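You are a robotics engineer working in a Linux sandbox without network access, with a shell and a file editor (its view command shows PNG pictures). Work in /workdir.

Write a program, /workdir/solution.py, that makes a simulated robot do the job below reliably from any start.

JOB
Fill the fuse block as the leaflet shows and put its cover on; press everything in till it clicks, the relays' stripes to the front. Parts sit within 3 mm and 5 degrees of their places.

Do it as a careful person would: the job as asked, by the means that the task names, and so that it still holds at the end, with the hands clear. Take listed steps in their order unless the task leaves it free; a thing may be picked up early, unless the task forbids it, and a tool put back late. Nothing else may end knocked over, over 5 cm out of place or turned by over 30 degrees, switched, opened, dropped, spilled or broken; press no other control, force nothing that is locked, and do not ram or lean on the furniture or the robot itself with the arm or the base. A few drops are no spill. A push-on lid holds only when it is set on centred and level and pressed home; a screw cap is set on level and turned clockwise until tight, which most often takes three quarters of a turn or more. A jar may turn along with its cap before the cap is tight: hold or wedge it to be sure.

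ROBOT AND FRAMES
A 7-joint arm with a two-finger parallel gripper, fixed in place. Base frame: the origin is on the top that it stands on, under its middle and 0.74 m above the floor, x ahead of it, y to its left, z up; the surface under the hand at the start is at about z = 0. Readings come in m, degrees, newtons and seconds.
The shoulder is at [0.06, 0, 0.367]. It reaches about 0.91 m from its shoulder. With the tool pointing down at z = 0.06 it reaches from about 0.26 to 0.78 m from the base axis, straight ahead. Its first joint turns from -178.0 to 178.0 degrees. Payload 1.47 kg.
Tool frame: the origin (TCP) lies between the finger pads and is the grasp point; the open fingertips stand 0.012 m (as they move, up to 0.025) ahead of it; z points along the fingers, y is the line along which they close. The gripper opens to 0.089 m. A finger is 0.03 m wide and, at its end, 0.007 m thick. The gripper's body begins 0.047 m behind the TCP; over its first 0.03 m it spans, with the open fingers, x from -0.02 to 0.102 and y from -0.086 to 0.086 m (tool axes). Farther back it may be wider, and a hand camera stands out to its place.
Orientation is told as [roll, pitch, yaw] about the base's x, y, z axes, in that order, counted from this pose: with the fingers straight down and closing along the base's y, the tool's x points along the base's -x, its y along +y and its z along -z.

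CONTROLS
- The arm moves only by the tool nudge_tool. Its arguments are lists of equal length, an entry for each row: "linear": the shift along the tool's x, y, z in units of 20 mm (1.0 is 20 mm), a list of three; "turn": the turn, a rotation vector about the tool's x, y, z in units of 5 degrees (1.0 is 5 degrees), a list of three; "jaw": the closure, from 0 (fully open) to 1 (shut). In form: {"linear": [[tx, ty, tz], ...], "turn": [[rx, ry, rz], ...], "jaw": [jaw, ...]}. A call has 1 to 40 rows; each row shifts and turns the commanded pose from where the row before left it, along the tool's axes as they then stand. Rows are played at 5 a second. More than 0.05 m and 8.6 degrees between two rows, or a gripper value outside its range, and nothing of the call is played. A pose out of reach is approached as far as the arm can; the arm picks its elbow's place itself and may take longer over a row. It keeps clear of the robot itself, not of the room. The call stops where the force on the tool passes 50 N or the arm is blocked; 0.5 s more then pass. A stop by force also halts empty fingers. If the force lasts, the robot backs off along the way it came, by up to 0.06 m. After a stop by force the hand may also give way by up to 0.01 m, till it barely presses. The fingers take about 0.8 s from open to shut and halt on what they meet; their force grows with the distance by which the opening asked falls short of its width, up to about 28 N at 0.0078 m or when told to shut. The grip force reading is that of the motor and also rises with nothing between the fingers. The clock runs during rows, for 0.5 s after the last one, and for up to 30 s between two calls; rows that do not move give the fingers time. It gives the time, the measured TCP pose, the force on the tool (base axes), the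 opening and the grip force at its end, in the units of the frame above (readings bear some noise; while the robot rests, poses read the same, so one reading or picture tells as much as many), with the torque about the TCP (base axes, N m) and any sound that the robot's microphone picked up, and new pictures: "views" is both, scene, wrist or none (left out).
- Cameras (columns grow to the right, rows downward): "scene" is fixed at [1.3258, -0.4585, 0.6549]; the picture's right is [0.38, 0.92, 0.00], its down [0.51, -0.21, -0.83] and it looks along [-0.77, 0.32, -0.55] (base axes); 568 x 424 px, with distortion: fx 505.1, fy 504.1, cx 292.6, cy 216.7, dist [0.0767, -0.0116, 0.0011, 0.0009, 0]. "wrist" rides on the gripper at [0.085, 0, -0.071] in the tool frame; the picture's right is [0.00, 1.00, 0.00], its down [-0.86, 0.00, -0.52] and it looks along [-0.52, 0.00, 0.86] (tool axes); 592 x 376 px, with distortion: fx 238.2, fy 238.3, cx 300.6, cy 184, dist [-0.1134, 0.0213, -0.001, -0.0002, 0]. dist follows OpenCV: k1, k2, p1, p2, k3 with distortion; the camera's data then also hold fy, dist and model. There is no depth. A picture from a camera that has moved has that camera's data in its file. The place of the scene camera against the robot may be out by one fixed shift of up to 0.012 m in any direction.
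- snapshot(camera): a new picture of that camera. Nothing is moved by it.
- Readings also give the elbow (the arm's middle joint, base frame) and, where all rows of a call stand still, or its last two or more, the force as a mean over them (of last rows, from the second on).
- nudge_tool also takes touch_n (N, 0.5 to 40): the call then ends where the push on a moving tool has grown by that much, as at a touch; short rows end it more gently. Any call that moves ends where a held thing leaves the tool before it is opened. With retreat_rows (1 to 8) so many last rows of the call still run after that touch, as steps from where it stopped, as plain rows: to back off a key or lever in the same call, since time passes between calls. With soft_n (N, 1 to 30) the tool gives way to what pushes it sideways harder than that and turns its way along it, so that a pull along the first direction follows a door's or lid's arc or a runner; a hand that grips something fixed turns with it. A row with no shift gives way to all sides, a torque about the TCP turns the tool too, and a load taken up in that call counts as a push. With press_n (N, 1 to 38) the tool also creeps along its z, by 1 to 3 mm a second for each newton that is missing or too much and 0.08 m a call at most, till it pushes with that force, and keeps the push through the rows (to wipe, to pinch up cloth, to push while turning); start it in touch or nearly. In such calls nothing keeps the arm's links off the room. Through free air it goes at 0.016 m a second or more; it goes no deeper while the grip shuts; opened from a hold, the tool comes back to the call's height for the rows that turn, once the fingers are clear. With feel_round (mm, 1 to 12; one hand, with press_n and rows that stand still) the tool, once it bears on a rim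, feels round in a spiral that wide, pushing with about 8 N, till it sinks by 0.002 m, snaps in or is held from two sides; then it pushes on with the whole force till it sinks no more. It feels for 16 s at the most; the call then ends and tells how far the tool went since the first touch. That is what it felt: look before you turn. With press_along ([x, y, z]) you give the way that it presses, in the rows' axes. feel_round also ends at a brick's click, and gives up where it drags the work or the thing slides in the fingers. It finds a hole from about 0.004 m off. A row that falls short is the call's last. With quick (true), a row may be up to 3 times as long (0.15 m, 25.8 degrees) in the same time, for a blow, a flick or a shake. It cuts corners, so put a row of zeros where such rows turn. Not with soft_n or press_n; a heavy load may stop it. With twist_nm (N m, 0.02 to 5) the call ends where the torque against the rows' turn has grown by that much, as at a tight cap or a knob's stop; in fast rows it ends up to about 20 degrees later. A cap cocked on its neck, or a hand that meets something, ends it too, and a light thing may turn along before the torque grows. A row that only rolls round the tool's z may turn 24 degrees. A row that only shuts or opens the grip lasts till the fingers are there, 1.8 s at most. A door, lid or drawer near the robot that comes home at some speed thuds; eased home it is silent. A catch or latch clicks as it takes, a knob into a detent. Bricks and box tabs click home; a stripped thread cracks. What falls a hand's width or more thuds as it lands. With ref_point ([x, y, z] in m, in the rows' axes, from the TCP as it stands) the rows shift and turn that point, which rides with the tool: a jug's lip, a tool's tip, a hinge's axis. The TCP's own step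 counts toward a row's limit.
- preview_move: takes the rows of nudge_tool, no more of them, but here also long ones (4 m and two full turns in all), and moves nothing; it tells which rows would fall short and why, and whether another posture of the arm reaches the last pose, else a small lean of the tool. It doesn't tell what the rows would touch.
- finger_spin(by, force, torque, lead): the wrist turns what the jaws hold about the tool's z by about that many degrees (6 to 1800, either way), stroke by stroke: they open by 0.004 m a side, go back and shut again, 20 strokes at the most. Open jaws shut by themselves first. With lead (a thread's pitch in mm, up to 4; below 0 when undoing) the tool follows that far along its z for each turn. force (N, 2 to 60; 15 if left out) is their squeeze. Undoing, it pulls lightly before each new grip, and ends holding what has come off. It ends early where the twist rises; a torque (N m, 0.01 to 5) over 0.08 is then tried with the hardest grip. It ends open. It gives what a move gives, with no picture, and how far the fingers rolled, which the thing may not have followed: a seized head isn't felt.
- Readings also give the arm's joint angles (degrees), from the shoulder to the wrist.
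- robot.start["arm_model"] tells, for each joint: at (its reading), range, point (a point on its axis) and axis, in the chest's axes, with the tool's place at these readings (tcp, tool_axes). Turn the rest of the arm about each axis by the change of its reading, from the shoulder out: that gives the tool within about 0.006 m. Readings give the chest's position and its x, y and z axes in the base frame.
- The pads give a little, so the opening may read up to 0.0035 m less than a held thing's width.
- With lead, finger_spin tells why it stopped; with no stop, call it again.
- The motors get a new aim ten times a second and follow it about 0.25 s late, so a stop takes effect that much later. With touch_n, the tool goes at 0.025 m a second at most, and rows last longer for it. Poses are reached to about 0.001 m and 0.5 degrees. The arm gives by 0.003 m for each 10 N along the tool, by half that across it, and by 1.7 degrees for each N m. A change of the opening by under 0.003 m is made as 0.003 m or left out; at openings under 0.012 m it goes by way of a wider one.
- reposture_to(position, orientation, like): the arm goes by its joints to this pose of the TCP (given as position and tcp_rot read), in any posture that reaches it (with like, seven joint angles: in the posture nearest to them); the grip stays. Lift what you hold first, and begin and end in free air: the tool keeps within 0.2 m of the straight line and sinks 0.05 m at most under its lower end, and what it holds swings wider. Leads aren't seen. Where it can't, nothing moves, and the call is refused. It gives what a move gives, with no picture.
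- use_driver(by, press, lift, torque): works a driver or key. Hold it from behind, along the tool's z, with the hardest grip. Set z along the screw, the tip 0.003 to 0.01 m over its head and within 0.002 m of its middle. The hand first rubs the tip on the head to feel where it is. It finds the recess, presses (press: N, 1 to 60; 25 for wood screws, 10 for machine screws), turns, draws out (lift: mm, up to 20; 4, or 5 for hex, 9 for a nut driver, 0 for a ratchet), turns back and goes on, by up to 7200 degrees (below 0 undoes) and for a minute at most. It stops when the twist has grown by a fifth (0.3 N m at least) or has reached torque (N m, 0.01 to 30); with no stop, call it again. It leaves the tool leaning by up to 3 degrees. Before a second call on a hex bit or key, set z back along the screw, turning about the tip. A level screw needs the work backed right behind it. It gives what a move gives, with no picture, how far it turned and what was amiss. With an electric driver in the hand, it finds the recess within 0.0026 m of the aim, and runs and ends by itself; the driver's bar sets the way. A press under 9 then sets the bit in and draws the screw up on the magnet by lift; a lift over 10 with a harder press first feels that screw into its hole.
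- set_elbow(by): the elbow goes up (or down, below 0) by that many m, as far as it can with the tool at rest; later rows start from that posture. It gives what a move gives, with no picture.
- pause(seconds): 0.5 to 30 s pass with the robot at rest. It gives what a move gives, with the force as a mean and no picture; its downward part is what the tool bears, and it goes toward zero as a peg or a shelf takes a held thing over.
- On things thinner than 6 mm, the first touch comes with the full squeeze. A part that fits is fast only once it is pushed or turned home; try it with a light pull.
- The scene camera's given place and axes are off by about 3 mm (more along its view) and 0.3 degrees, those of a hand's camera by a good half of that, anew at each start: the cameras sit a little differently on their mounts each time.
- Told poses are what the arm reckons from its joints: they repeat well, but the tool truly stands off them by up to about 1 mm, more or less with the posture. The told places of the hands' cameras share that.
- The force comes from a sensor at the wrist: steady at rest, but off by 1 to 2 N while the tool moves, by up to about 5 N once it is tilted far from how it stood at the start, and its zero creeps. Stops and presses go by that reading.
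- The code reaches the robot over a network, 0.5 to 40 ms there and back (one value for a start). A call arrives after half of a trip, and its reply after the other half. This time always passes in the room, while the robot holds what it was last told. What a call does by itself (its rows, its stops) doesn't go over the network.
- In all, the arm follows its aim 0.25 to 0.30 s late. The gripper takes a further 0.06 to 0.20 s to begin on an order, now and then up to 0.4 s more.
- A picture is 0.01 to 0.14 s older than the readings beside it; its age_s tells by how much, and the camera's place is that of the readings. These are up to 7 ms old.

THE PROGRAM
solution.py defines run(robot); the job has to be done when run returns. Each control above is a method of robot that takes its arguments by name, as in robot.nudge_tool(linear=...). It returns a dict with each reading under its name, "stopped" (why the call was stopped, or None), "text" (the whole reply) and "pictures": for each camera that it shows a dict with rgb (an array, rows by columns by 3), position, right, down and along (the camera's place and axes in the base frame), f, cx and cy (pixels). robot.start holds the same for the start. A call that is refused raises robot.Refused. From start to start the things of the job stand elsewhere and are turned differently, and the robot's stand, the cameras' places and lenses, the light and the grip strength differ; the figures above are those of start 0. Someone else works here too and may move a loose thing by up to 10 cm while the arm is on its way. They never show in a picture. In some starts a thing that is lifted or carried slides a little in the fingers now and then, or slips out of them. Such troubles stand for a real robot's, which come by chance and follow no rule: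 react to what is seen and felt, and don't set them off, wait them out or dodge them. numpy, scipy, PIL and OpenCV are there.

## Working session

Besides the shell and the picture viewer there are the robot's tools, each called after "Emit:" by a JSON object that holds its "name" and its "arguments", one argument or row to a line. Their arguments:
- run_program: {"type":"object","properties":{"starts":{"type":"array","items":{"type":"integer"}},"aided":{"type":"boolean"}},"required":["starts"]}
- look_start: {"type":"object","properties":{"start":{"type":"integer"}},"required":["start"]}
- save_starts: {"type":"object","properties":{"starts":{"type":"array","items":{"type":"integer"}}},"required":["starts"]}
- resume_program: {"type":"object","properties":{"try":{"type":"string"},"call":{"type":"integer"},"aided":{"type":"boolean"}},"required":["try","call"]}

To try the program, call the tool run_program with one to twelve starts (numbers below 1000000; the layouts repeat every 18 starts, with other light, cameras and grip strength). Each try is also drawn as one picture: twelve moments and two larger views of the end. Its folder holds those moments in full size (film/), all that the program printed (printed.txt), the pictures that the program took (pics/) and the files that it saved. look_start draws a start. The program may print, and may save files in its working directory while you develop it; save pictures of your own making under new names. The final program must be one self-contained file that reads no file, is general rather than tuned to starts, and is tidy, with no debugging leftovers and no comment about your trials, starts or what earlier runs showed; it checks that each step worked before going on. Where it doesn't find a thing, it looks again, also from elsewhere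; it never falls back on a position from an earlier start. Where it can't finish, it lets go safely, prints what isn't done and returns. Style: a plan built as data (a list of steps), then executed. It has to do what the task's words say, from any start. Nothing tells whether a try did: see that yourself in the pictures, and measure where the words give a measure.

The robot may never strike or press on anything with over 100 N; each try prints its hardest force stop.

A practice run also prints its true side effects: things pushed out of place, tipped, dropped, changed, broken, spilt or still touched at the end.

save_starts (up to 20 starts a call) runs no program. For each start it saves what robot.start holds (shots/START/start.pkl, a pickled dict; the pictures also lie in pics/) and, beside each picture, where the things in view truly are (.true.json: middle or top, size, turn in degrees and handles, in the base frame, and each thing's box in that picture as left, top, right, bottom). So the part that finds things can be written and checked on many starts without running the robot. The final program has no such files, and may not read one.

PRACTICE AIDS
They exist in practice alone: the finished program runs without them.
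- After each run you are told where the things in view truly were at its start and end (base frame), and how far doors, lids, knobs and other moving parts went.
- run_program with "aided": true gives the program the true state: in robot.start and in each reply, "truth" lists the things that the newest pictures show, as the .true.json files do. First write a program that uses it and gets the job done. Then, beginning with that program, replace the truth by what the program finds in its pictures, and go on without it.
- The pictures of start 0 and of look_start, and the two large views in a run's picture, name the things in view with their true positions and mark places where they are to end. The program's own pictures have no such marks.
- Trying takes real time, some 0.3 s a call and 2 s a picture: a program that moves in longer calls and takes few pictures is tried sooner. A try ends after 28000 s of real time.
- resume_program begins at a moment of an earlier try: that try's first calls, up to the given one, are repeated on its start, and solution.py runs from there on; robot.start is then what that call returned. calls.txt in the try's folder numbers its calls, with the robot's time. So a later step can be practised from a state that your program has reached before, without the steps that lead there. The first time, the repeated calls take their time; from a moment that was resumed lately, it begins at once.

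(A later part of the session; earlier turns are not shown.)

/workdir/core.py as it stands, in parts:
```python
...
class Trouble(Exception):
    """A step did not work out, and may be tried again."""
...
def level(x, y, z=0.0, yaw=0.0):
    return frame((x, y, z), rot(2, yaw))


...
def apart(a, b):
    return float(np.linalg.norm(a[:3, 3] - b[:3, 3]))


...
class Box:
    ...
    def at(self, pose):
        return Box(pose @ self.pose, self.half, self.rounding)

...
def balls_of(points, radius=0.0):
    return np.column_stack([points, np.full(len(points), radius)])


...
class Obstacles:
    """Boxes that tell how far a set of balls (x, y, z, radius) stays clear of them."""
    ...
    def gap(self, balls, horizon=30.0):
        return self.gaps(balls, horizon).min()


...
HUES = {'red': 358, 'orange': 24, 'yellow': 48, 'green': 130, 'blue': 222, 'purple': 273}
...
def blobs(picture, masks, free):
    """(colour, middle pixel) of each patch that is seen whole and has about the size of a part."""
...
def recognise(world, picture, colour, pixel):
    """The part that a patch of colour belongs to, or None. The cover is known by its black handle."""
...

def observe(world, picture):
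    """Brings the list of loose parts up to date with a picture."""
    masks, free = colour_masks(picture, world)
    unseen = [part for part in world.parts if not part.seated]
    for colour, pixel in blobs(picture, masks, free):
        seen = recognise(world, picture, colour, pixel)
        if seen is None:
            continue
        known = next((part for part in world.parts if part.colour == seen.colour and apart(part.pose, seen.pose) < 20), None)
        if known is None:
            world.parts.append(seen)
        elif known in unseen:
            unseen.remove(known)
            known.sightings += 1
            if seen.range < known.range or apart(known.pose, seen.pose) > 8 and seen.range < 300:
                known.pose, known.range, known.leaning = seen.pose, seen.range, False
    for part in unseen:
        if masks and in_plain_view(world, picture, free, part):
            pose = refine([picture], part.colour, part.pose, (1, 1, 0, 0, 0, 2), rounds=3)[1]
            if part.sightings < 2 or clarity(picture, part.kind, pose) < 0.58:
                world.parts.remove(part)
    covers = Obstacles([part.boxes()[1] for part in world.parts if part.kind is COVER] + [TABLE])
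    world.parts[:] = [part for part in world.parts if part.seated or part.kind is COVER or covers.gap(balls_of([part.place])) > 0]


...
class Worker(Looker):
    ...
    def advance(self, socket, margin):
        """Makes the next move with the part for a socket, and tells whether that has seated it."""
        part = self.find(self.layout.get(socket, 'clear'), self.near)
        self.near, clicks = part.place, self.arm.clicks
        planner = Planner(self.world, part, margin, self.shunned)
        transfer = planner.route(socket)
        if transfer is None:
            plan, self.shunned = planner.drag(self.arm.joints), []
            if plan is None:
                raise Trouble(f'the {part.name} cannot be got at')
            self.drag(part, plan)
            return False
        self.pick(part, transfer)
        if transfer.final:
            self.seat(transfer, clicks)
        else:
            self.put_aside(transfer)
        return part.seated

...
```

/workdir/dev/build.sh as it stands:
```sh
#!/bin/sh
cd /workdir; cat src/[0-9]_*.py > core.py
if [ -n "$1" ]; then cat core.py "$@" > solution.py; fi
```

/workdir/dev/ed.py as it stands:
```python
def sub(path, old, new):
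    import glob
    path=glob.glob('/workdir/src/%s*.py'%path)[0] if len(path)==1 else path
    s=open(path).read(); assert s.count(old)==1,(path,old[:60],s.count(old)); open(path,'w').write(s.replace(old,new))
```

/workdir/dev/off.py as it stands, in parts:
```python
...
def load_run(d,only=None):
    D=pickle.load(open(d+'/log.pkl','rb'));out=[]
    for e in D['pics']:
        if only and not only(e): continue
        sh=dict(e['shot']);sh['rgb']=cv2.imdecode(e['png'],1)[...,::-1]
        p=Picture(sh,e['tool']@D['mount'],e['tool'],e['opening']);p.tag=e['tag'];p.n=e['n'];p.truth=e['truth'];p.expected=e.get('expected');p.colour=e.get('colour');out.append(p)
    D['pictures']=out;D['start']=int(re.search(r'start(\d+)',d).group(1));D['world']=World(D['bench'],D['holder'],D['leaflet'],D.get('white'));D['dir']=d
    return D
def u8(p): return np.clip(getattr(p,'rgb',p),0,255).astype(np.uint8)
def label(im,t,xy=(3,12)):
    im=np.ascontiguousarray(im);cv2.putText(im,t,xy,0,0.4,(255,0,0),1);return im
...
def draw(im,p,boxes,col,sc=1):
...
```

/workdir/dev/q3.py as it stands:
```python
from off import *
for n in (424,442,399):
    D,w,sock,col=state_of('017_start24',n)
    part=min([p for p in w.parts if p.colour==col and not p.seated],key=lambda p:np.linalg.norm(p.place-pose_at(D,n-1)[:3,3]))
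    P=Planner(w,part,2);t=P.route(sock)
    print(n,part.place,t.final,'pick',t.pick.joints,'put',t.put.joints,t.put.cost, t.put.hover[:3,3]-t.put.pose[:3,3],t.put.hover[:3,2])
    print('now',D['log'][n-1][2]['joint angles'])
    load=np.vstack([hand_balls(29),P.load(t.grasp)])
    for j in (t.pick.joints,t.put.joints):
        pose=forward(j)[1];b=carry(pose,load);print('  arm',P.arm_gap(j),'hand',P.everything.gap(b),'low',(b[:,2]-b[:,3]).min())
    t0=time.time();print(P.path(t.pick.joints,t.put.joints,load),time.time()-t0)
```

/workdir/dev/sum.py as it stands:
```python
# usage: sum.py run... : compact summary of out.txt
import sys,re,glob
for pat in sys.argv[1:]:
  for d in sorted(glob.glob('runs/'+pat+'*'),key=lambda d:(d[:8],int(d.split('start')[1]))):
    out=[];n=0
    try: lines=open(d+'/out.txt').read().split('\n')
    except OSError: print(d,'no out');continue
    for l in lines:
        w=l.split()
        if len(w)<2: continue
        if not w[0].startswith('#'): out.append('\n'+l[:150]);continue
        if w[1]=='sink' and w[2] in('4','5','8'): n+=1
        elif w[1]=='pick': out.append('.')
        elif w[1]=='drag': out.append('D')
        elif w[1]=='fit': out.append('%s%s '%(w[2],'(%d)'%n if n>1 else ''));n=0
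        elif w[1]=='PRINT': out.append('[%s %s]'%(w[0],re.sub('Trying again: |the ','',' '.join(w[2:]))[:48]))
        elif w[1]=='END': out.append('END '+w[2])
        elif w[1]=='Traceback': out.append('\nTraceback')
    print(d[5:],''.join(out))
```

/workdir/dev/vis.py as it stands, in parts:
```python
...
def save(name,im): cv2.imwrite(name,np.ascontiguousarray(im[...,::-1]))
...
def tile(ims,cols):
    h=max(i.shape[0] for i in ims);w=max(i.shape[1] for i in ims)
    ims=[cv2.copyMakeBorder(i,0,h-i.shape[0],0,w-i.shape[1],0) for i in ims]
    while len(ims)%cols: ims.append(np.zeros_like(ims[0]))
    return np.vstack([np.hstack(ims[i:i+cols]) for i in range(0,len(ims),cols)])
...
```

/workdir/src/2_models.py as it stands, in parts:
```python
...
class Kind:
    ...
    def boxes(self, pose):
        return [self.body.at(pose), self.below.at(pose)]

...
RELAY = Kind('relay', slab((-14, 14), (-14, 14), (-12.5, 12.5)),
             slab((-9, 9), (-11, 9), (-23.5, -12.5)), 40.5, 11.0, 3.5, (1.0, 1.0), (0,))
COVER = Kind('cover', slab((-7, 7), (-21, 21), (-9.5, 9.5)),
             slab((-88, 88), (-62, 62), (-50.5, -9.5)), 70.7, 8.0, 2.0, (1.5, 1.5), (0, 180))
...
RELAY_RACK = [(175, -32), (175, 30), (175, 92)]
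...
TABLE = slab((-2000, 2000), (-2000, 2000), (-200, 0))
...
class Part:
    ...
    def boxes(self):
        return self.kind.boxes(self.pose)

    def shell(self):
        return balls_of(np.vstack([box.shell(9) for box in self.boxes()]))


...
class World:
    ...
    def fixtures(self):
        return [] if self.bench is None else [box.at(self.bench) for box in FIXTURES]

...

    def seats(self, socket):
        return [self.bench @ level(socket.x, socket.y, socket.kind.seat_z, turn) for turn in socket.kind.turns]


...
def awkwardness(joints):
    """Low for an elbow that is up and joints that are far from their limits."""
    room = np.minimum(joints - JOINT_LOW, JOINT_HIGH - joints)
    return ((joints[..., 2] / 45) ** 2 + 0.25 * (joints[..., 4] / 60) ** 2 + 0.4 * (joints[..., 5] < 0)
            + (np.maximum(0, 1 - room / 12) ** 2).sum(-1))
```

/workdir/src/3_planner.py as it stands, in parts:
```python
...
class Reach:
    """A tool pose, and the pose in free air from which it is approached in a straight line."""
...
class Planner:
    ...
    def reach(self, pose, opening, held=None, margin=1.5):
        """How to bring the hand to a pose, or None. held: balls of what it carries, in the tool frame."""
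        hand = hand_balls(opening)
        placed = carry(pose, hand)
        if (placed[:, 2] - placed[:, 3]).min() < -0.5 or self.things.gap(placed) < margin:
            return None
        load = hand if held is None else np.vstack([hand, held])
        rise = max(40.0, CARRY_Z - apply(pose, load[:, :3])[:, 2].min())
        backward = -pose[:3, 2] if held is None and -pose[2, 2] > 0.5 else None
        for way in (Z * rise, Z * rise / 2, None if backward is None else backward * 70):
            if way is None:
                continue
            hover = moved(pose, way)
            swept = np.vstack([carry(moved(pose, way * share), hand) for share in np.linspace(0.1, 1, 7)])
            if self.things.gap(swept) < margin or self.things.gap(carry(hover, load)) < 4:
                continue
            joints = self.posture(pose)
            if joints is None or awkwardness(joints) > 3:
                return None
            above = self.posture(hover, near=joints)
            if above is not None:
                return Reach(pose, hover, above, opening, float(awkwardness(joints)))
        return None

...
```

```bash
cd /workdir/dev; cat > e9.py <<'E'
from ed import sub
sub('3','''        for way in (Z * rise, Z * rise / 2, None if backward is None else backward * 70):
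            if way is None:
                continue
''','''        for way, cost in [(Z * rise, 0), (Z * rise / 2, 0.5)] + backward:
''')
sub('3','''        backward = -pose[:3, 2] if held is None and -pose[2, 2] > 0.5 else None
''','''        backward = [(-70 * pose[:3, 2], 0.5)] if held is None and -pose[2, 2] > 0.5 else []
''')
sub('3','''return Reach(pose, hover, above, opening, float(awkwardness(joints)))''','''return Reach(pose, hover, above, opening, cost + float(awkwardness(joints)))''')
sub('6','''    unseen = [part for part in world.parts if not part.seated]
    for colour, pixel in blobs(picture, masks, free):
        seen = recognise(world, picture, colour, pixel)
        if seen is None:
            continue
''','''    unseen, coloured = [part for part in world.parts if not part.seated], []
    for colour, pixel in blobs(picture, masks, free):
        seen = recognise(world, picture, colour, pixel)
        if seen is None:
            continue
        coloured += [seen] if colour in HUES else []
''')
sub('6','''    covers = Obstacles([part.boxes()[1] for part in world.parts if part.kind is COVER] + [TABLE])
    world.parts[:] = [part for part in world.parts if part.seated or part.kind is COVER or covers.gap(balls_of([part.place])) > 0]
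''','''    world.parts[:] = [part for part in world.parts if part.seated or not is_phantom(world, part, coloured)]
''')
sub('6','''def observe(world, picture):
''','''def is_phantom(world, part, coloured):
    """Whether a part would be inside the cover, or is only the shaded side of one of the coloured parts."""
    if part.kind is COVER:
        return False
    covers = [other.boxes()[1] for other in world.parts if other.kind is COVER]
    if covers and Obstacles(covers).gap(balls_of([part.place])) <= 0:
        return True
    return part.colour not in HUES and any(Obstacles(part.boxes()).gap(other.shell()) < -4 for other in coloured)


def observe(world, picture):
''')
sub('8','''            if plan is None:
                raise Trouble(f'the {part.name} cannot be got at')
''','''            if plan is None:
                self.world.forget_round(part)
                raise Trouble(f'the {part.name} cannot be got at')
''')
sub('2','''    def seats(self, socket):
''','''    def forget_round(self, part):
        """Drops what is known of a part's surroundings, so that they are looked at afresh."""
        self.barred, self.blocked = [], []
        self.parts = [other for other in self.parts
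                      if other is part or other.seated or other.kind is COVER or apart(other.pose, part.pose) > 70]

    def seats(self, socket):
''')
E
python e9.py; cd ..; dev/build.sh dev/hook.py dev/t2.py; python dev/q3.py | cut -c1-200; cat dev/d7.py; python dev/d7.py 2>&1 | tail -22 | cut -c1-200
```

```text
424 [449.7 -49.5   4.5] True pick [ -43.5   47.2   21.1  100.2   15.1   81.3 -151. ] put [   7.1   28.1  -10.7  160.9   73.   -31.5 -163. ] 1.2082926610031182 [ 0.   0.  28.9] [-0.  -0.6 -0.8]
now [-44.8, 46.5, 22.4, 102.2, 15.0, 79.9, -150.5]
  arm 30.0 hand 30.0 low 76.19104915272304
  arm 30.0 hand 13.100000000000149 low 49.12298517006103
[array([ -25.5,    2.1,   37.1,  158.4,   63.7,  -16.6, -163. ]), array([ -31. ,    6.5,   28.9,  165.9,   91.9,  -53. , -158.3]), array([   7.1,   28.1,  -10.7,  160.9,   73. ,  -31.5, -163. ])] 4.53
442 [449.7 -49.5   4.5] True pick [ -43.5   47.2   21.1  100.2   15.1   81.3 -151. ] put [   7.1   28.1  -10.7  160.9   73.   -31.5 -163. ] 1.2082926610031182 [ 0.   0.  28.9] [-0.  -0.6 -0.8]
now [-44.5, 47.6, 22.5, 100.2, 13.8, 81.4, -150.4]
  arm 30.0 hand 30.0 low 76.19104915272304
  arm 30.0 hand 13.100000000000149 low 49.12298517006103
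[array([ -25.5,    2.1,   37.1,  158.4,   63.7,  -16.6, -163. ]), array([ -31. ,    6.5,   28.9,  165.9,   91.9,  -53. , -158.3]), array([   7.1,   28.1,  -10.7,  160.9,   73. ,  -31.5, -163. ])] 4.62
399 [ 335.8 -389.2    4.5] True pick [-33.5  60.1  -8.   71.6 -22.6  95.6 151. ] put [   7.1   28.1  -10.7  160.9   73.   -31.5 -163. ] 1.2082926610031182 [ 0.   0.  28.9] [-0.  -0.6 -0.8]
now [-33.2, 58.5, -8.1, 74.9, -23.5, 93.6, 150.9]
  arm 30.0 hand 30.0 low 76.19104915272321
  arm 30.0 hand 13.100000000000149 low 49.12298517006103
[array([-12., -10.,   0., 105.,   0.,  60.,  -9.]), array([-34.6,  -6. ,  19.6, 134.6,  48.6,   2.2,  68. ]), array([-57.2,  -1.9,  39.2, 164.1,  97.2, -55.6, 144.9]), array([   7.1,   28.1,  -10.7,  
from off import *
from multiprocessing import Pool
MID={FUSE:-6.35,RELAY:-5.5,COVER:-20.5}
def one(d):
    D=load_run(d);w=full_world(D);T=[t for t in all_truth(D) if 'leaflet' not in t['name'] and 'tape' not in t['name']]
    C=np.array([np.array(t['centre'])*1e3 for t in T]);t0=time.time()
    for p in D['pictures']:
        if p.tag!='close': observe(w,p)
    o=[];used=set()
    for q in w.parts:
        e=np.linalg.norm(C-apply(q.pose,(0,0,MID[q.kind])),axis=1);i=e.argmin()
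        if e[i]<20: used.add(i)
        if e[i]>4 or q.sightings<2: o.append('%s n%d e%.0f %s'%(q.colour,q.sightings,e[i],rest_of(q.pose)[:2])+(str(apply(inverse(w.bench),q.place)) if e[i]>20 else ''))
    o+=['MISSING %s %s'%(T[i]['name'],apply(inverse(w.bench),C[i])) for i in range(len(T)) if i not in used]
    o.append('\n    ')
    cl=[p for p in D['pictures'] if p.tag=='close']
    for i,t in enumerate(T):
        ps=[p for p in cl if np.linalg.norm(p.project(C[i])-(300,150))<45 and np.linalg.norm(p.eye-C[i])<270]
        if not ps: continue
        for p in ps: observe(w,p)
        q=min(w.parts,key=lambda q:np.linalg.norm(q.place-C[i]));sure=measure(w,ps[:2],q)
        e=apply(q.pose,(0,0,MID[q.kind]))-C[i]
        o.append('%s[%d] %s%s%s%s'%(q.colour,len(ps),e,' sure'*int(sure),(' LEAN%.0f'%np.degrees(np.arccos(q.pose[2,1])))*q.leaning,' (true lean)'*(q.kind is FUSE and t['foot_top_z'][1]>.0105)))
    return '%d %d parts %.0fs '%(D['start'],len(w.parts),time.time()-t0)+'; '.join(o)
if __name__=='__main__':
    with Pool(2) as pl: print('\n'.join(pl.map(one,DATA)))
5 12 parts 8s yellow n6 e4 ly; grey n3 e6 ly; 
    ; blue[2] [0.4 0.  0.5] sure; yellow[2] [-0.2  0.9 -0. ] LEAN18 (true lean); grey[2] [-0.2  0.2  0. ] sure; purple[1] [ 0.2 -1.1  0.1] sure; clear[1] [-0.8  0.5  0. ] sure
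6 12 parts 7s blue n1 e2 ly; 
    ; red[2] [ 0.3 -0.2  0.5] sure; green[2] [0.  0.4 0.5] sure; grey[2] [ 0.7 -0.1  0. ] sure; black[1] [ 0.2 -0.3  0. ] sure; clear[1] [ 0.3  0.2 -0. ] sure
9 12 parts 7s 
    ; blue[2] [ 0.6 -0.4 -0.1] LEAN15; grey[2] [ 0.9 -2.2  0. ] sure; purple[1] [ 0.9 -0.4  0.1] sure; clear[1] [ 0.1 -0.5  0. ] sure
10 12 parts 4s blue n1 e1 ly; orange n1 e2 ly; 
    ; green[2] [0.2 0.  0.5] sure; grey[1] [ 0.2 -0.8  0.1] sure; clear[1] [-0.   0.3  0. ] sure
11 12 parts 6s 
    ; red[2] [0.7 0.3 0.5] sure; grey[1] [-0.3  0.2 -0.1] sure; purple[2] [ 0.8 -0.2  0. ] sure; clear[1] [ 0.1 -0.4  0. ] sure
12 12 parts 6s green n1 e12 ly; clear n1 e2 st; 
    ; red[2] [ 0.2 -0.6 -0.1] LEAN25 (true lean); grey[2] [-0.1 -0.3  0. ] sure; purple[1] [-0.6 -1.   0.1] sure; clear[1] [-0.3 -0.6  0. ]
13 12 parts 7s grey n4 e11 ly; 
    ; grey[2] [-0.3  0.1  0. ] sure; black[1] [ 0.3 -0.1  0.1] sure; clear[1] [-0.   0.2  0. ]
14 12 parts 5s purple n8 e11 ly; green n6 e12 ly; clear n1 e0 st; 
    ; yellow[1] [0.1 0.3 0.5] sure; grey[1] [ 0.3 -0.6 -0.1] sure; clear[1] [ 0.  -0.5  0. ]
15 12 parts 6s clear n1 e1 st; 
    ; grey[2] [0.3 0.6 0. ] sure; purple[1] [ 0.5  0.6 -0.1] sure; clear[1] [-0.2  1.   0. ] sure
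16 12 parts 7s 
    ; blue[2] [-0.1 -0.2  0.5]; orange[2] [-0.1  0.3  0.5] sure; grey[1] [ 0.2 -0.4  0.1] sure; clear[1] [0.4 0.1 0. ] sure
17 12 parts 4s green n2 e4 ly; clear n1 e2 st; 
    ; yellow[2] [-0.2  0.6  0.5] sure; grey[1] [ 1.3  0.4 -0.2] sure; clear[1] [1.  0.1 0. ]
```

Emit:
{"name": "run_program", "arguments": {
  "starts": [39,23,25,26,27,28,33,34,30,20,29,35]
}}

```text
start 39: the program ran to its end; ended at 984 s after 583 calls; force stops 0; side effects: none; picture: runs/018_start39/film.png
truly, at the start (base frame, m): blade fuse middle [0.328, 0.096, 0.004], turned -105.0 degrees; blade fuse middle [0.166, -0.006, 0.004], turned -147.0 degrees; blade fuse middle [0.258, 0.14, 0.004], turned 12.0 degrees; blade fuse middle [0.297, -0.156, 0.004], turned -112.0 degrees; blade fuse middle [0.562, -0.178, 0.004], turned -90.0 degrees; blade fuse middle [0.423, 0.058, 0.004], turned -113.0 degrees; blade fuse middle [0.438, -0.179, 0.004], turned 7.0 degrees; blade fuse middle [0.522, 0.072, 0.004], turned -154.0 degrees; plug-in relay middle [0.675, -0.082, 0.025], turned 0.0 degrees; plug-in relay middle [0.589, 0.06, 0.014], turned -165.0 degrees; plug-in relay middle [0.675, -0.02, 0.025], turned 0.0 degrees; fuse cover middle [0.847, -0.048, 0.03], turned 108.0 degrees; leaflet middle [0.523, 0.245, 0.133], turned -4.0 degrees
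truly, at the end (base frame, m): blade fuse middle [0.56, -0.092, 0.033], turned -180.0 degrees; blade fuse middle [0.48, -0.056, 0.033], turned 180.0 degrees; blade fuse middle [0.48, -0.092, 0.033], turned 180.0 degrees; blade fuse middle [0.52, -0.092, 0.032], turned -180.0 degrees; blade fuse middle [0.44, -0.092, 0.033], turned 180.0 degrees; blade fuse middle [0.52, -0.056, 0.032], turned -180.0 degrees; blade fuse middle [0.56, -0.056, 0.033], turned 180.0 degrees; blade fuse middle [0.44, -0.056, 0.032], turned -180.0 degrees; plug-in relay middle [0.446, -0.014, 0.035], turned 0.0 degrees; plug-in relay middle [0.5, -0.014, 0.035], turned 0.0 degrees; plug-in relay middle [0.554, -0.014, 0.035], turned 0.0 degrees; fuse cover middle [0.5, -0.05, 0.05], turned 180.0 degrees; leaflet middle [0.523, 0.245, 0.133], turned -4.0 degrees

start 23: the program ran to its end; ended at 998 s after 594 calls; force stops 1, the hardest at 50 N; side effects: none; picture: runs/018_start23/film.png
truly, at the start (base frame, m): blade fuse middle [0.231, -0.191, 0.004], turned -103.0 degrees; blade fuse middle [0.4, -0.239, 0.004], turned 16.0 degrees; blade fuse middle [0.381, -0.118, 0.008], turned -172.0 degrees; blade fuse middle [0.46, 0.014, 0.004], turned 158.0 degrees; blade fuse middle [0.189, 0.114, 0.004], turned 119.0 degrees; blade fuse middle [0.517, 0.032, 0.004], turned 76.0 degrees; blade fuse middle [0.396, 0.009, 0.004], turned 81.0 degrees; blade fuse middle [0.599, 0.013, 0.004], turned 3.0 degrees; plug-in relay middle [0.594, -0.195, 0.014], turned 37.0 degrees; plug-in relay middle [0.675, -0.008, 0.025], turned 0.0 degrees; plug-in relay middle [0.675, -0.07, 0.025], turned 0.0 degrees; fuse cover middle [0.829, -0.12, 0.03], turned 158.0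 degrees; leaflet middle [0.493, 0.194, 0.133], turned -6.0 degrees
truly, at the end (base frame, m): blade fuse middle [0.56, -0.142, 0.033], turned -180.0 degrees; blade fuse middle [0.48, -0.106, 0.033], turned -180.0 degrees; blade fuse middle [0.48, -0.142, 0.033], turned 180.0 degrees; blade fuse middle [0.56, -0.106, 0.033], turned 180.0 degrees; blade fuse middle [0.44, -0.142, 0.033], turned 180.0 degrees; blade fuse middle [0.52, -0.106, 0.032], turned 180.0 degrees; blade fuse middle [0.52, -0.142, 0.033], turned 180.0 degrees; blade fuse middle [0.44, -0.106, 0.032], turned 180.0 degrees; plug-in relay middle [0.446, -0.064, 0.035], turned 0.0 degrees; plug-in relay middle [0.5, -0.064, 0.035], turned 0.0 degrees; plug-in relay middle [0.554, -0.064, 0.035], turned 0.0 degrees; fuse cover middle [0.5, -0.1, 0.05], turned 180.0 degrees; leaflet middle [0.493, 0.194, 0.133], turned -6.0 degrees

start 25: the program ran to its end; ended at 833 s after 521 calls; force stops 0; side effects: none; picture: runs/018_start25/film.png
truly, at the start (base frame, m): blade fuse middle [0.499, 0.017, 0.004], turned -114.0 degrees; blade fuse middle [0.325, -0.127, 0.004], turned 89.0 degrees; blade fuse middle [0.336, -0.34, 0.004], turned 71.0 degrees; blade fuse middle [0.461, -0.221, 0.004], turned -179.0 degrees; blade fuse middle [0.239, -0.296, 0.004], turned -27.0 degrees; blade fuse middle [0.536, -0.243, 0.004], turned -77.0 degrees; blade fuse middle [0.36, -0.244, 0.004], turned 85.0 degrees; blade fuse middle [0.155, -0.141, 0.004], turned -16.0 degrees; plug-in relay middle [0.625, -0.132, 0.025], turned 0.0 degrees; plug-in relay middle [0.625, -0.008, 0.025], turned 0.0 degrees; plug-in relay middle [0.625, -0.07, 0.025], turned 0.0 degrees; fuse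 cover middle [0.788, -0.232, 0.03], turned 103.0 degrees
truly, at the end (base frame, m): blade fuse middle [0.39, -0.106, 0.032], turned 180.0 degrees; blade fuse middle [0.43, -0.106, 0.033], turned 0.0 degrees; blade fuse middle [0.43, -0.142, 0.033], turned 180.0 degrees; blade fuse middle [0.51, -0.106, 0.032], turned 180.0 degrees; blade fuse middle [0.39, -0.142, 0.033], turned 180.0 degrees; blade fuse middle [0.47, -0.106, 0.033], turned 180.0 degrees; blade fuse middle [0.47, -0.142, 0.032], turned 180.0 degrees; blade fuse middle [0.51, -0.142, 0.033], turned 180.0 degrees; plug-in relay middle [0.396, -0.064, 0.036], turned 0.0 degrees; plug-in relay middle [0.449, -0.064, 0.036], turned 0.0 degrees; plug-in relay middle [0.504, -0.064, 0.035], turned 0.0 degrees; fuse cover middle [0.45, -0.1, 0.05], turned 180.0 degrees; leaflet middle [0.412, 0.186, 0.133], turned 4.0 degrees

start 26: the program ran to its end; ended at 898 s after 550 calls; force stops 2, the hardest at 50 N; side effects: none; picture: runs/018_start26/film.png
truly, at the start (base frame, m): blade fuse middle [0.505, -0.316, 0.004], turned 84.0 degrees; blade fuse middle [0.573, -0.286, 0.004], turned -14.0 degrees; blade fuse middle [0.316, -0.307, 0.004], turned 28.0 degrees; blade fuse middle [0.271, 0.038, 0.004], turned 157.0 degrees; blade fuse middle [0.159, -0.125, 0.004], turned 143.0 degrees; blade fuse middle [0.443, -0.324, 0.004], turned -14.0 degrees; blade fuse middle [0.52, -0.038, 0.004], turned 87.0 degrees; blade fuse middle [0.434, -0.257, 0.004], turned -160.0 degrees; plug-in relay middle [0.675, -0.182, 0.025], turned 0.0 degrees; plug-in relay middle [0.675, -0.058, 0.025], turned 0.0 degrees; plug-in relay middle [0.675, -0.12, 0.025], turned 0.0 degrees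; fuse cover middle [0.833, -0.312, 0.03], turned -1.0 degrees
truly, at the end (base frame, m): blade fuse middle [0.56, -0.192, 0.033], turned 180.0 degrees; blade fuse middle [0.48, -0.156, 0.033], turned 180.0 degrees; blade fuse middle [0.48, -0.192, 0.033], turned 180.0 degrees; blade fuse middle [0.52, -0.192, 0.032], turned 180.0 degrees; blade fuse middle [0.44, -0.192, 0.033], turned 180.0 degrees; blade fuse middle [0.52, -0.156, 0.032], turned 180.0 degrees; blade fuse middle [0.56, -0.156, 0.032], turned 180.0 degrees; blade fuse middle [0.44, -0.156, 0.032], turned 180.0 degrees; plug-in relay middle [0.446, -0.114, 0.035], turned 0.0 degrees; plug-in relay middle [0.5, -0.114, 0.035], turned 0.0 degrees; plug-in relay middle [0.554, -0.114, 0.035], turned 0.0 degrees; fuse cover middle [0.5, -0.15, 0.05], turned 0.0 degrees

start 27: the program ran to its end; ended at 913 s after 554 calls; force stops 2, the hardest at 50 N; side effects: none; picture: runs/018_start27/film.png
truly, at the start (base frame, m): blade fuse middle [0.555, 0.19, 0.004], turned -30.0 degrees; blade fuse middle [0.314, 0.057, 0.004], turned 152.0 degrees; blade fuse middle [0.176, -0.151, 0.004], turned 33.0 degrees; blade fuse middle [0.326, -0.111, 0.004], turned 11.0 degrees; blade fuse middle [0.367, 0.178, 0.004], turned -22.0 degrees; blade fuse middle [0.382, -0.09, 0.004], turned 56.0 degrees; blade fuse middle [0.273, 0.195, 0.004], turned -59.0 degrees; blade fuse middle [0.473, -0.08, 0.004], turned 76.0 degrees; plug-in relay middle [0.551, -0.088, 0.014], turned 174.0 degrees; plug-in relay middle [0.625, 0.142, 0.025], turned 0.0 degrees; plug-in relay middle [0.625, 0.08, 0.025], turned 0.0 degrees; fuse cover middle [0.82, 0.139, 0.03], turned 32.0 degrees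; leaflet middle [0.486, 0.345, 0.133], turned 0.0 degrees
truly, at the end (base frame, m): blade fuse middle [0.51, 0.008, 0.032], turned 180.0 degrees; blade fuse middle [0.43, 0.044, 0.033], turned 180.0 degrees; blade fuse middle [0.43, 0.008, 0.033], turned -180.0 degrees; blade fuse middle [0.51, 0.044, 0.032], turned 180.0 degrees; blade fuse middle [0.39, 0.008, 0.033], turned -180.0 degrees; blade fuse middle [0.47, 0.044, 0.032], turned -180.0 degrees; blade fuse middle [0.47, 0.008, 0.033], turned -180.0 degrees; blade fuse middle [0.39, 0.044, 0.033], turned 180.0 degrees; plug-in relay middle [0.396, 0.086, 0.035], turned 0.0 degrees; plug-in relay middle [0.45, 0.086, 0.035], turned 0.0 degrees; plug-in relay middle [0.504, 0.086, 0.035], turned 0.0 degrees; fuse cover middle [0.45, 0.05, 0.05], turned -180.0 degrees; leaflet middle [0.486, 0.345, 0.133], turned 0.0 degrees

start 28: the program ran to its end; ended at 1029 s after 629 calls; force stops 0; side effects: none; picture: runs/018_start28/film.png
truly, at the start (base frame, m): blade fuse middle [0.447, -0.071, 0.004], turned -77.0 degrees; blade fuse middle [0.402, 0.335, 0.004], turned 72.0 degrees; blade fuse middle [0.399, 0.193, 0.004], turned 50.0 degrees; blade fuse middle [0.682, 0.266, 0.004], turned 98.0 degrees; blade fuse middle [0.49, 0.004, 0.004], turned 149.0 degrees; blade fuse middle [0.609, 0.042, 0.004], turned -54.0 degrees; blade fuse middle [0.481, 0.333, 0.004], turned -150.0 degrees; blade fuse middle [0.277, 0.068, 0.004], turned -110.0 degrees; plug-in relay middle [0.278, -0.03, 0.025], turned -135.0 degrees; plug-in relay middle [0.41, -0.147, 0.014], turned 24.0 degrees; plug-in relay middle [0.322, -0.074, 0.025], turned -135.0 degrees; fuse cover middle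 [0.206, -0.239, 0.03], turned 142.0 degrees; leaflet middle [0.678, -0.091, 0.133], turned -138.0 degrees
truly, at the end (base frame, m): blade fuse middle [0.463, 0.118, 0.033], turned 45.0 degrees; blade fuse middle [0.434, 0.089, 0.032], turned 45.0 degrees; blade fuse middle [0.406, 0.061, 0.033], turned 45.0 degrees; blade fuse middle [0.38, 0.086, 0.033], turned -135.0 degrees; blade fuse middle [0.437, 0.143, 0.033], turned 45.0 degrees; blade fuse middle [0.409, 0.115, 0.033], turned 45.0 degrees; blade fuse middle [0.377, 0.032, 0.033], turned 45.0 degrees; blade fuse middle [0.352, 0.058, 0.032], turned 45.0 degrees; plug-in relay middle [0.488, 0.083, 0.035], turned -135.0 degrees; plug-in relay middle [0.45, 0.045, 0.035], turned -134.0 degrees; plug-in relay middle [0.412, 0.007, 0.035], turned -135.0 degrees; fuse cover middle [0.424, 0.071, 0.05], turned -135.0 degrees

start 33: the program ran to its end; ended at 949 s after 575 calls; force stops 0; side effects: none; picture: runs/018_start33/film.png
truly, at the start (base frame, m): blade fuse middle [0.328, -0.266, 0.004], turned -35.0 degrees; blade fuse middle [0.25, -0.253, 0.004], turned -136.0 degrees; blade fuse middle [-0.071, -0.265, 0.004], turned -108.0 degrees; blade fuse middle [0.056, -0.375, 0.004], turned 104.0 degrees; blade fuse middle [0.269, -0.202, 0.004], turned 145.0 degrees; blade fuse middle [0.153, -0.324, 0.005], turned -76.0 degrees; blade fuse middle [0.219, -0.104, 0.004], turned -51.0 degrees; blade fuse middle [0.05, -0.464, 0.004], turned -71.0 degrees; plug-in relay middle [0.205, -0.54, 0.014], turned 146.0 degrees; plug-in relay middle [0.436, -0.448, 0.025], turned -45.0 degrees; plug-in relay middle [0.392, -0.491, 0.025], turned -45.0 degrees; fuse cover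 middle [0.488, -0.651, 0.03], turned -69.0 degrees
truly, at the end (base frame, m): blade fuse middle [0.252, -0.346, 0.043], turned 114.0 degrees; blade fuse middle [0.229, -0.379, 0.032], turned 135.0 degrees; blade fuse middle [0.204, -0.405, 0.033], turned 135.0 degrees; blade fuse middle [0.286, -0.436, 0.032], turned 135.0 degrees; blade fuse middle [0.176, -0.376, 0.032], turned 135.0 degrees; blade fuse middle [0.258, -0.407, 0.032], turned 135.0 degrees; blade fuse middle [0.232, -0.433, 0.032], turned 135.0 degrees; blade fuse middle [0.201, -0.351, 0.032], turned 135.0 degrees; plug-in relay middle [0.235, -0.325, 0.035], turned -45.0 degrees; plug-in relay middle [0.273, -0.363, 0.036], turned -45.0 degrees; plug-in relay middle [0.311, -0.402, 0.035], turned -45.0 degrees; fuse cover middle [0.488, -0.651, 0.03], turned -69.0 degrees

start 34: the program ran to its end; ended at 940 s after 588 calls; force stops 1, the hardest at 50 N; side effects: none; picture: runs/018_start34/film.png
truly, at the start (base frame, m): blade fuse middle [0.562, 0.038, 0.004], turned 3.0 degrees; blade fuse middle [0.417, -0.083, 0.004], turned -129.0 degrees; blade fuse middle [0.491, -0.328, 0.004], turned 118.0 degrees; blade fuse middle [0.215, -0.203, 0.004], turned 86.0 degrees; blade fuse middle [0.541, -0.236, 0.004], turned 163.0 degrees; blade fuse middle [0.403, 0.04, 0.004], turned 16.0 degrees; blade fuse middle [0.417, -0.258, 0.004], turned 42.0 degrees; blade fuse middle [0.432, -0.172, 0.004], turned 139.0 degrees; plug-in relay middle [0.725, -0.132, 0.025], turned 0.0 degrees; plug-in relay middle [0.725, -0.008, 0.025], turned 0.0 degrees; plug-in relay middle [0.725, -0.07, 0.025], turned 0.0 degrees; fuse cover middle [0.894, -0.028, 0.03],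 turned -69.0 degrees; leaflet middle [0.546, 0.203, 0.133], turned -3.0 degrees
truly, at the end (base frame, m): blade fuse middle [0.61, -0.142, 0.032], turned 180.0 degrees; blade fuse middle [0.53, -0.106, 0.033], turned 180.0 degrees; blade fuse middle [0.53, -0.142, 0.032], turned 180.0 degrees; blade fuse middle [0.57, -0.142, 0.032], turned 180.0 degrees; blade fuse middle [0.49, -0.142, 0.033], turned 180.0 degrees; blade fuse middle [0.57, -0.106, 0.032], turned 180.0 degrees; blade fuse middle [0.61, -0.106, 0.033], turned -180.0 degrees; blade fuse middle [0.49, -0.106, 0.033], turned 180.0 degrees; plug-in relay middle [0.496, -0.064, 0.035], turned -1.0 degrees; plug-in relay middle [0.55, -0.064, 0.035], turned 0.0 degrees; plug-in relay middle [0.604, -0.064, 0.036], turned 0.0 degrees; fuse cover middle [0.55, -0.1, 0.05], turned 0.0 degrees; leaflet middle [0.546, 0.203, 0.133], turned -3.0 degrees

start 30: the program ran to its end; ended at 1140 s after 721 calls; force stops 2, the hardest at 50 N; side effects: none; picture: runs/018_start30/film.png
truly, at the start (base frame, m): blade fuse middle [0.412, -0.101, 0.004], turned -14.0 degrees; blade fuse middle [0.385, -0.479, 0.004], turned -6.0 degrees; blade fuse middle [0.107, -0.383, 0.004], turned -149.0 degrees; blade fuse middle [0.364, -0.414, 0.004], turned -138.0 degrees; blade fuse middle [0.228, -0.326, 0.007], turned -1.0 degrees; blade fuse middle [0.356, -0.541, 0.004], turned -169.0 degrees; blade fuse middle [0.405, -0.341, 0.004], turned 62.0 degrees; blade fuse middle [0.037, -0.255, 0.004], turned -27.0 degrees; plug-in relay middle [0.094, -0.574, 0.014], turned -57.0 degrees; plug-in relay middle [0.342, -0.625, 0.025], turned -90.0 degrees; plug-in relay middle [0.28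, -0.625, 0.025], turned -90.0 degrees; fuse cover middle [0.149, -0.776, 0.03], turned -175.0 degrees
truly, at the end (base frame, m): blade fuse middle [0.208, -0.51, 0.032], turned 90.0 degrees; blade fuse middle [0.244, -0.43, 0.033], turned 90.0 degrees; blade fuse middle [0.208, -0.43, 0.032], turned 90.0 degrees; blade fuse middle [0.244, -0.51, 0.033], turned 90.0 degrees; blade fuse middle [0.208, -0.39, 0.032], turned 90.0 degrees; blade fuse middle [0.244, -0.47, 0.032], turned 90.0 degrees; blade fuse middle [0.208, -0.47, 0.032], turned 90.0 degrees; blade fuse middle [0.244, -0.39, 0.032], turned 90.0 degrees; plug-in relay middle [0.286, -0.396, 0.035], turned -89.0 degrees; plug-in relay middle [0.286, -0.45, 0.035], turned -89.0 degrees; plug-in relay middle [0.286, -0.504, 0.035], turned -89.0 degrees; fuse cover middle [0.25, -0.45, 0.05], turned 91.0 degrees; leaflet middle [0.544, -0.485, 0.133], turned -89.0 degrees

start 20: the program ran to its end; ended at 1045 s after 627 calls; force stops 1, the hardest at 50 N; side effects: none; picture: runs/018_start20/film.png
truly, at the start (base frame, m): blade fuse middle [0.544, 0.053, 0.004], turned 112.0 degrees; blade fuse middle [0.454, 0.048, 0.004], turned -107.0 degrees; blade fuse middle [0.493, -0.275, 0.004], turned -124.0 degrees; blade fuse middle [0.377, 0.108, 0.004], turned 66.0 degrees; blade fuse middle [0.257, 0.12, 0.004], turned 7.0 degrees; blade fuse middle [0.544, -0.182, 0.004], turned 179.0 degrees; blade fuse middle [0.642, -0.175, 0.004], turned -117.0 degrees; blade fuse middle [0.664, -0.067, 0.006], turned 0.0 degrees; plug-in relay middle [0.599, -0.257, 0.014], turned 60.0 degrees; plug-in relay middle [0.656, 0.029, 0.014], turned 176.0 degrees; plug-in relay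 middle [0.725, -0.02, 0.025], turned 0.0 degrees; fuse cover middle [0.906, -0.06, 0.03], turned 146.0 degrees; leaflet middle [0.535, 0.257, 0.133], turned -1.0 degrees
truly, at the end (base frame, m): blade fuse middle [0.49, -0.056, 0.032], turned 180.0 degrees; blade fuse middle [0.53, -0.056, 0.033], turned 180.0 degrees; blade fuse middle [0.53, -0.092, 0.032], turned 180.0 degrees; blade fuse middle [0.57, -0.092, 0.032], turned 180.0 degrees; blade fuse middle [0.49, -0.092, 0.033], turned 180.0 degrees; blade fuse middle [0.57, -0.056, 0.032], turned 180.0 degrees; blade fuse middle [0.61, -0.056, 0.032], turned -180.0 degrees; blade fuse middle [0.61, -0.092, 0.032], turned 180.0 degrees; plug-in relay middle [0.496, -0.014, 0.035], turned 0.0 degrees; plug-in relay middle [0.55, -0.014, 0.035], turned 0.0 degrees; plug-in relay middle [0.604, -0.014, 0.035], turned 0.0 degrees; fuse cover middle [0.55, -0.05, 0.05], turned 180.0 degrees; leaflet middle [0.535, 0.257, 0.133], turned -1.0 degrees

start 29: the program ran to its end; ended at 1060 s after 634 calls; force stops 3, the hardest at 50 N; side effects: none; picture: runs/018_start29/film.png
truly, at the start (base frame, m): blade fuse middle [0.282, 0.669, 0.004], turned 96.0 degrees; blade fuse middle [0.486, 0.594, 0.004], turned -52.0 degrees; blade fuse middle [0.128, 0.641, 0.004], turned -109.0 degrees; blade fuse middle [0.347, 0.356, 0.004], turned 140.0 degrees; blade fuse middle [0.167, 0.462, 0.004], turned 78.0 degrees; blade fuse middle [0.111, 0.348, 0.004], turned 4.0 degrees; blade fuse middle [0.131, 0.577, 0.004], turned -30.0 degrees; blade fuse middle [0.366, 0.418, 0.004], turned 72.0 degrees; plug-in relay middle [0.218, 0.175, 0.025], turned -90.0 degrees; plug-in relay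 middle [0.244, 0.096, 0.014], turned 87.0 degrees; plug-in relay middle [0.28, 0.175, 0.025], turned -90.0 degrees; fuse cover middle [0.239, -0.072, 0.03], turned 74.0 degrees
truly, at the end (base frame, m): blade fuse middle [0.208, 0.29, 0.033], turned 90.0 degrees; blade fuse middle [0.244, 0.37, 0.033], turned 90.0 degrees; blade fuse middle [0.208, 0.37, 0.032], turned 90.0 degrees; blade fuse middle [0.244, 0.29, 0.032], turned 90.0 degrees; blade fuse middle [0.208, 0.41, 0.032], turned 90.0 degrees; blade fuse middle [0.244, 0.33, 0.032], turned 90.0 degrees; blade fuse middle [0.208, 0.33, 0.033], turned 90.0 degrees; blade fuse middle [0.244, 0.41, 0.032], turned 90.0 degrees; plug-in relay middle [0.286, 0.404, 0.035], turned -90.0 degrees; plug-in relay middle [0.286, 0.35, 0.035], turned -90.0 degrees; plug-in relay middle [0.286, 0.296, 0.035], turned -90.0 degrees; fuse cover middle [0.25, 0.35, 0.05], turned 90.0 degrees

start 35: the program ran to its end; ended at 114 s after 80 calls; force stops 0; side effects: none; picture: runs/018_start35/film.png
truly, at the start (base frame, m): blade fuse middle [0.05, 0.439, 0.004], turned 109.0 degrees; blade fuse middle [0.393, 0.447, 0.004], turned -72.0 degrees; blade fuse middle [0.322, 0.382, 0.004], turned -134.0 degrees; blade fuse middle [0.245, 0.63, 0.004], turned -35.0 degrees; blade fuse middle [0.254, 0.544, 0.004], turned -104.0 degrees; blade fuse middle [0.371, 0.306, 0.004], turned -160.0 degrees; blade fuse middle [0.165, 0.589, 0.004], turned 172.0 degrees; blade fuse middle [0.42, 0.529, 0.004], turned 172.0 degrees; plug-in relay middle [0.218, 0.075, 0.025], turned -90.0 degrees; plug-in relay middle [0.342, 0.075, 0.025], turned -90.0 degrees; plug-in relay middle [0.28, 0.075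, 0.025], turned -90.0 degrees; fuse cover middle [0.34, -0.136, 0.03], turned -172.0 degrees; leaflet middle [0.526, 0.269, 0.133], turned -90.0 degrees
truly, at the end (base frame, m): blade fuse middle [0.05, 0.439, 0.004], turned 109.0 degrees; blade fuse middle [0.393, 0.447, 0.004], turned -72.0 degrees; blade fuse middle [0.322, 0.382, 0.004], turned -134.0 degrees; blade fuse middle [0.245, 0.63, 0.004], turned -35.0 degrees; blade fuse middle [0.254, 0.544, 0.004], turned -104.0 degrees; blade fuse middle [0.371, 0.306, 0.004], turned -160.0 degrees; blade fuse middle [0.165, 0.589, 0.004], turned 172.0 degrees; blade fuse middle [0.42, 0.529, 0.004], turned 172.0 degrees; plug-in relay middle [0.218, 0.075, 0.025], turned -90.0 degrees; plug-in relay middle [0.342, 0.075, 0.025], turned -90.0 degrees; plug-in relay middle [0.28, 0.075, 0.025], turned -90.0 degrees; fuse cover middle [0.34, -0.136, 0.03], turned -172.0 degrees; leaflet middle [0.526, 0.269, 0.133], turned -90.0 degrees
```

```bash
cd /workdir; python dev/sum.py 018 | cut -c1-700; grep -v "sink\|press" runs/018_start35/out.txt | cut -c1-200 | tail -32;  awk '{n=substr($1,2)+0} n>=480' runs/018_start33/out.txt | cut -c1-200 | head -60
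```

```text
018_start20 ..R1 ...R2 .R3(2) .F1 .F2 ..F3 .F4 .F5 .F6 ..F7 ..F8 DD[#589 clear cover is no longer where it was.].block END 1044.5
018_start23 ..R1 .R2 .R3 ..F1 .F2 .F3 ..F4 [#342 arm found no way.]..F5 ..F6 ..F7 ..F8 .block END 998.3
018_start25 .R1 .R2 .R3 ..F1 ..F2 .F3(2) ..F4 .F5 .F6 .F7 D.F8 [#487 clear cover is no longer where it was.].block END 833.2
018_start26 .R1 .R2 .R3 ..F1 .F2 .F3 ..F4 D.F5 .F6 ..F7 ..F8 D.block END 897.9
018_start27 ..R1 .R2 .R3 .F1 ..F2(2) .F3 .F4 ..F5 .F6 ..F7 ..F8 .block END 913.1
018_start28 .R1(5) ...R2 .R3(2) .F1(7) .F2 ..F3 .F4 ..F5(2) .F6 ..F7(2) ..F8(2) .block END 1028.7
018_start29 .R1 ...R2 .R3 ..F1 DD..F2 ..F3 .F4 ..F5 ..F6(4) .F7(4) ..F8(2) .block END 1060.0
018_start30 ..R1 .R2(4) .R3(3) .F1 ..F2(8) ..F3(4) ..F4(3) D..F5(5) .F6 ..F7(3) .F8(3) .block END 1140.4
018_start33 ..R1 .R2 .R3 .[#147 arm was stopped: held thing left tool; commanded].F1 ..F2 DD.F3 ..F4 [#375 red fuse is no longer where it was.]..F5(4) .F6 ..F7 [#572 Stopped: no loose green fuse was found. Not done]END 948.6
018_start34 .R1(2) .R2 .R3 ..F1 D[#197 blue fuse is no longer where it was.]..F2 ..F3(2) .F4 ..F5 .F6 .F7 ..F8 D.block END 940.1
018_start35 [#77 Stopped: no loose grey relay was found. Not done]END 114.2
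018_start39 .R1 ...R2 .R3 ..F1 D..F2(2) .F3 .F4 .F5 .F6 ..F7 ..F8(2) .block END 983.9
#11 calib 4 bench [249.39, 251.26, 0.47] -90.56 holder [-210.5   30.1] mount [1.7 4.6 3.5] [0.92, 0.09, 1.07] agree 89
#16 read_leaflet (array([-21.3, 175.8,   0. ]), 'grpublgrblyeorreyeorgr', 28.8)
#17 REFUSED reposture_to it found no way there; nothing moved
#26 survey green3 blue5 red5 orange3 yellow6 yellow7 green3 purple3 clear2 black1 grey1 orange2
#28 inspect False grey standing [175.  -32.   30.5] err 
#36 inspect False grey standing [175.  -32.   30.5] err 
#44 inspect False grey lying [174.1  32.3  30.5] LEAN err 
#48 inspect False grey standing [175.  -32.   30.5] err 
#58 inspect False grey standing [175.  -32.   30.5] err 
#77 PRINT Stopped: no loose grey relay was found. Not done: fit the relay in R1, fit the relay in R2, fit the relay in R3, fit the fuse in F1, fit the fuse in F2, fit the fuse in F3, fit the fuse in F
#80 END 114.2
#480   press 54.6/-0 54.6/3 54.5/7 54.5/12 54.1/15 53.8/16 53.3/20 49.2/16* 49.6/-0
#481 fit F6 DONE t=802
#485 inspect True orange lying [-221.9  174.6    4.5] err 
#490   there True clar 0.66 share 0.62
#492 pick w29/29.2 lean 35 final False goal lying d [ 0.  -0.2  0.3]
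#498   down True z 4.5 F [ 0.1 -0.1  0.3]
#504 inspect True orange lying [ -61.2 -181.8    4.5] err 
#509   there True clar 0.76 share 0.98
#511 pick w29/29.2 lean -55 final True goal standing d [ 0.   0.2 -0. ]
#518 sink 4 [-0.8 -0.2  9.5]
#519 sink 14 5.3
#522 stands_in True
#537   press 54.8/0 54.7/3 54.7/8 54.7/11 54.6/14 54.0/17 53.8/18 53.3/22 53.1/24 49.1/19* 49.2/0
#538 fit F7 DONE t=901
#542 inspect False green lying [-15.9  95.8   4.5] err 
#572 PRINT Stopped: no loose green fuse was found. Not done: fit the fuse in F8, put the cover on.
#575 END 948.6
```

```bash
cd /workdir; grep -h calib runs/01[78]*/out.txt | cut -c1-170; cat > dev/h6.py <<'E'
from off import *
D=load_run('runs/018_start35',lambda e:e['n'] in (28,36,44,48) or e['n']<12);ims=[]
w=D['world']
for p in D['pictures'][1:]:
    im=u8(255*(p.rgb/255)**0.8)
    draw(im,p,w.fixtures()+[RELAY.body.at(w.bench@level(x,y,30.5)) for x,y in RELAY_RACK],(255,0,255))
    ims.append(label(im,'#%d'%p.n))
vis.save('v/a.png',vis.tile(ims,2))
E
python dev/h6.py
```

```text
#9 calib 4 bench [499.29, -100.31, -0.02] 0.25 holder [-209.7   30. ] mount [ 1.5  0.3 -3.2] [-0.22, 0.36, -0.24] agree 94
#10 calib 4 bench [424.42, 70.68, 0.01] -134.84 holder [-209.5   29.8] mount [1.1 0.4 1. ] [-0.05, 0.02, -0.18] agree 98
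#10 calib 4 bench [499.7, -50.01, -0.01] -0.07 holder [-209.9   30.1] mount [-0.8  2.7 -0. ] [-0.12, 0.08, 0.14] agree 78
#9 calib 4 bench [246.78, -459.43, 0.02] -45.4 holder [-210.3   30. ] mount [0.5 0.4 0.1] [-0.08, 0.07, 0.32] agree 95
#9 calib 4 bench [349.6, -249.44, -0.05] 179.97 holder [-209.8   30.1] mount [-1.  -1.3 -1.7] [-0.11, 0.01, 0.21] agree 96
#10 calib 4 bench [424.44, 70.38, 0.09] -134.96 holder [-209.9   29.9] mount [-0.   0.7  1.5] [0.14, 0.26, -0.03] agree 94
#10 calib 4 bench [550.09, -49.48, -0.02] 0.25 holder [-209.6   29.6] mount [ 0.6  2.1 -0.2] [-0.02, 0.26, -0.22] agree 83
#9 calib 4 bench [499.82, -100.74, -0.27] -0.18 holder [-209.8   29.9] mount [ 1.6  0.  -2.7] [0.06, -0.03, 0.24] agree 100
#9 calib 4 bench [449.07, -99.49, 0.06] -0.02 holder [-209.9   30.2] mount [-1.5  1.   0.6] [-0.46, 0.48, 0.19] agree 101
#9 calib 4 bench [499.57, -150.03, 0.15] -0.07 holder [-210.    30.1] mount [ 0.4 -1.  -1. ] [0.02, 0.05, 0.2] agree 99
#10 calib 4 bench [450.47, 49.95, -0.07] 0.07 holder [-210.2   29.9] mount [-0.1  0.7 -2.5] [-0.04, 0.03, -0.13] agree 98
#10 calib 4 bench [422.41, 70.37, -0.14] -134.41 holder [-208.9   29.7] mount [-1.3  1.6 -3.9] [-0.31, 0.1, -0.36] agree 76
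#9 calib 4 bench [250.1, 350.23, -0.02] -90.04 holder [-210.1   30.1] mount [-2.3  2.6 -2.3] [-0.04, 0.04, 0.04] agree 99
#10 calib 4 bench [250.7, -449.86, -0.08] -89.28 holder [-210.2   30. ] mount [-0.8 -1.3 -0.6] [-0.05, 0.13, -0.7] agree 93
#9 calib 4 bench [247.59, -388.81, -0.07] -44.87 holder [-210.2   29.9] mount [ 0.5  0.4 -2.7] [-0.28, 0.22, -0.12] agree 100
#9 calib 4 bench [550.46, -100.11, 0.1] -0.32 holder [-210.5   29. ] mount [-0.9  1.2 -2. ] [-0.01, -0.18, 0.05] agree 84
#11 calib 4 bench [249.39, 251.26, 0.47] -90.56 holder [-210.5   30.1] mount [1.7 4.6 3.5] [0.92, 0.09, 1.07] agree 89
#12 calib 4 bench [499.86, -50.81, 0.04] -0.28 holder [-210.1   30. ] mount [-1.3  1.2  1. ] [-0.13, 0.05, 0.07] agree 72
```

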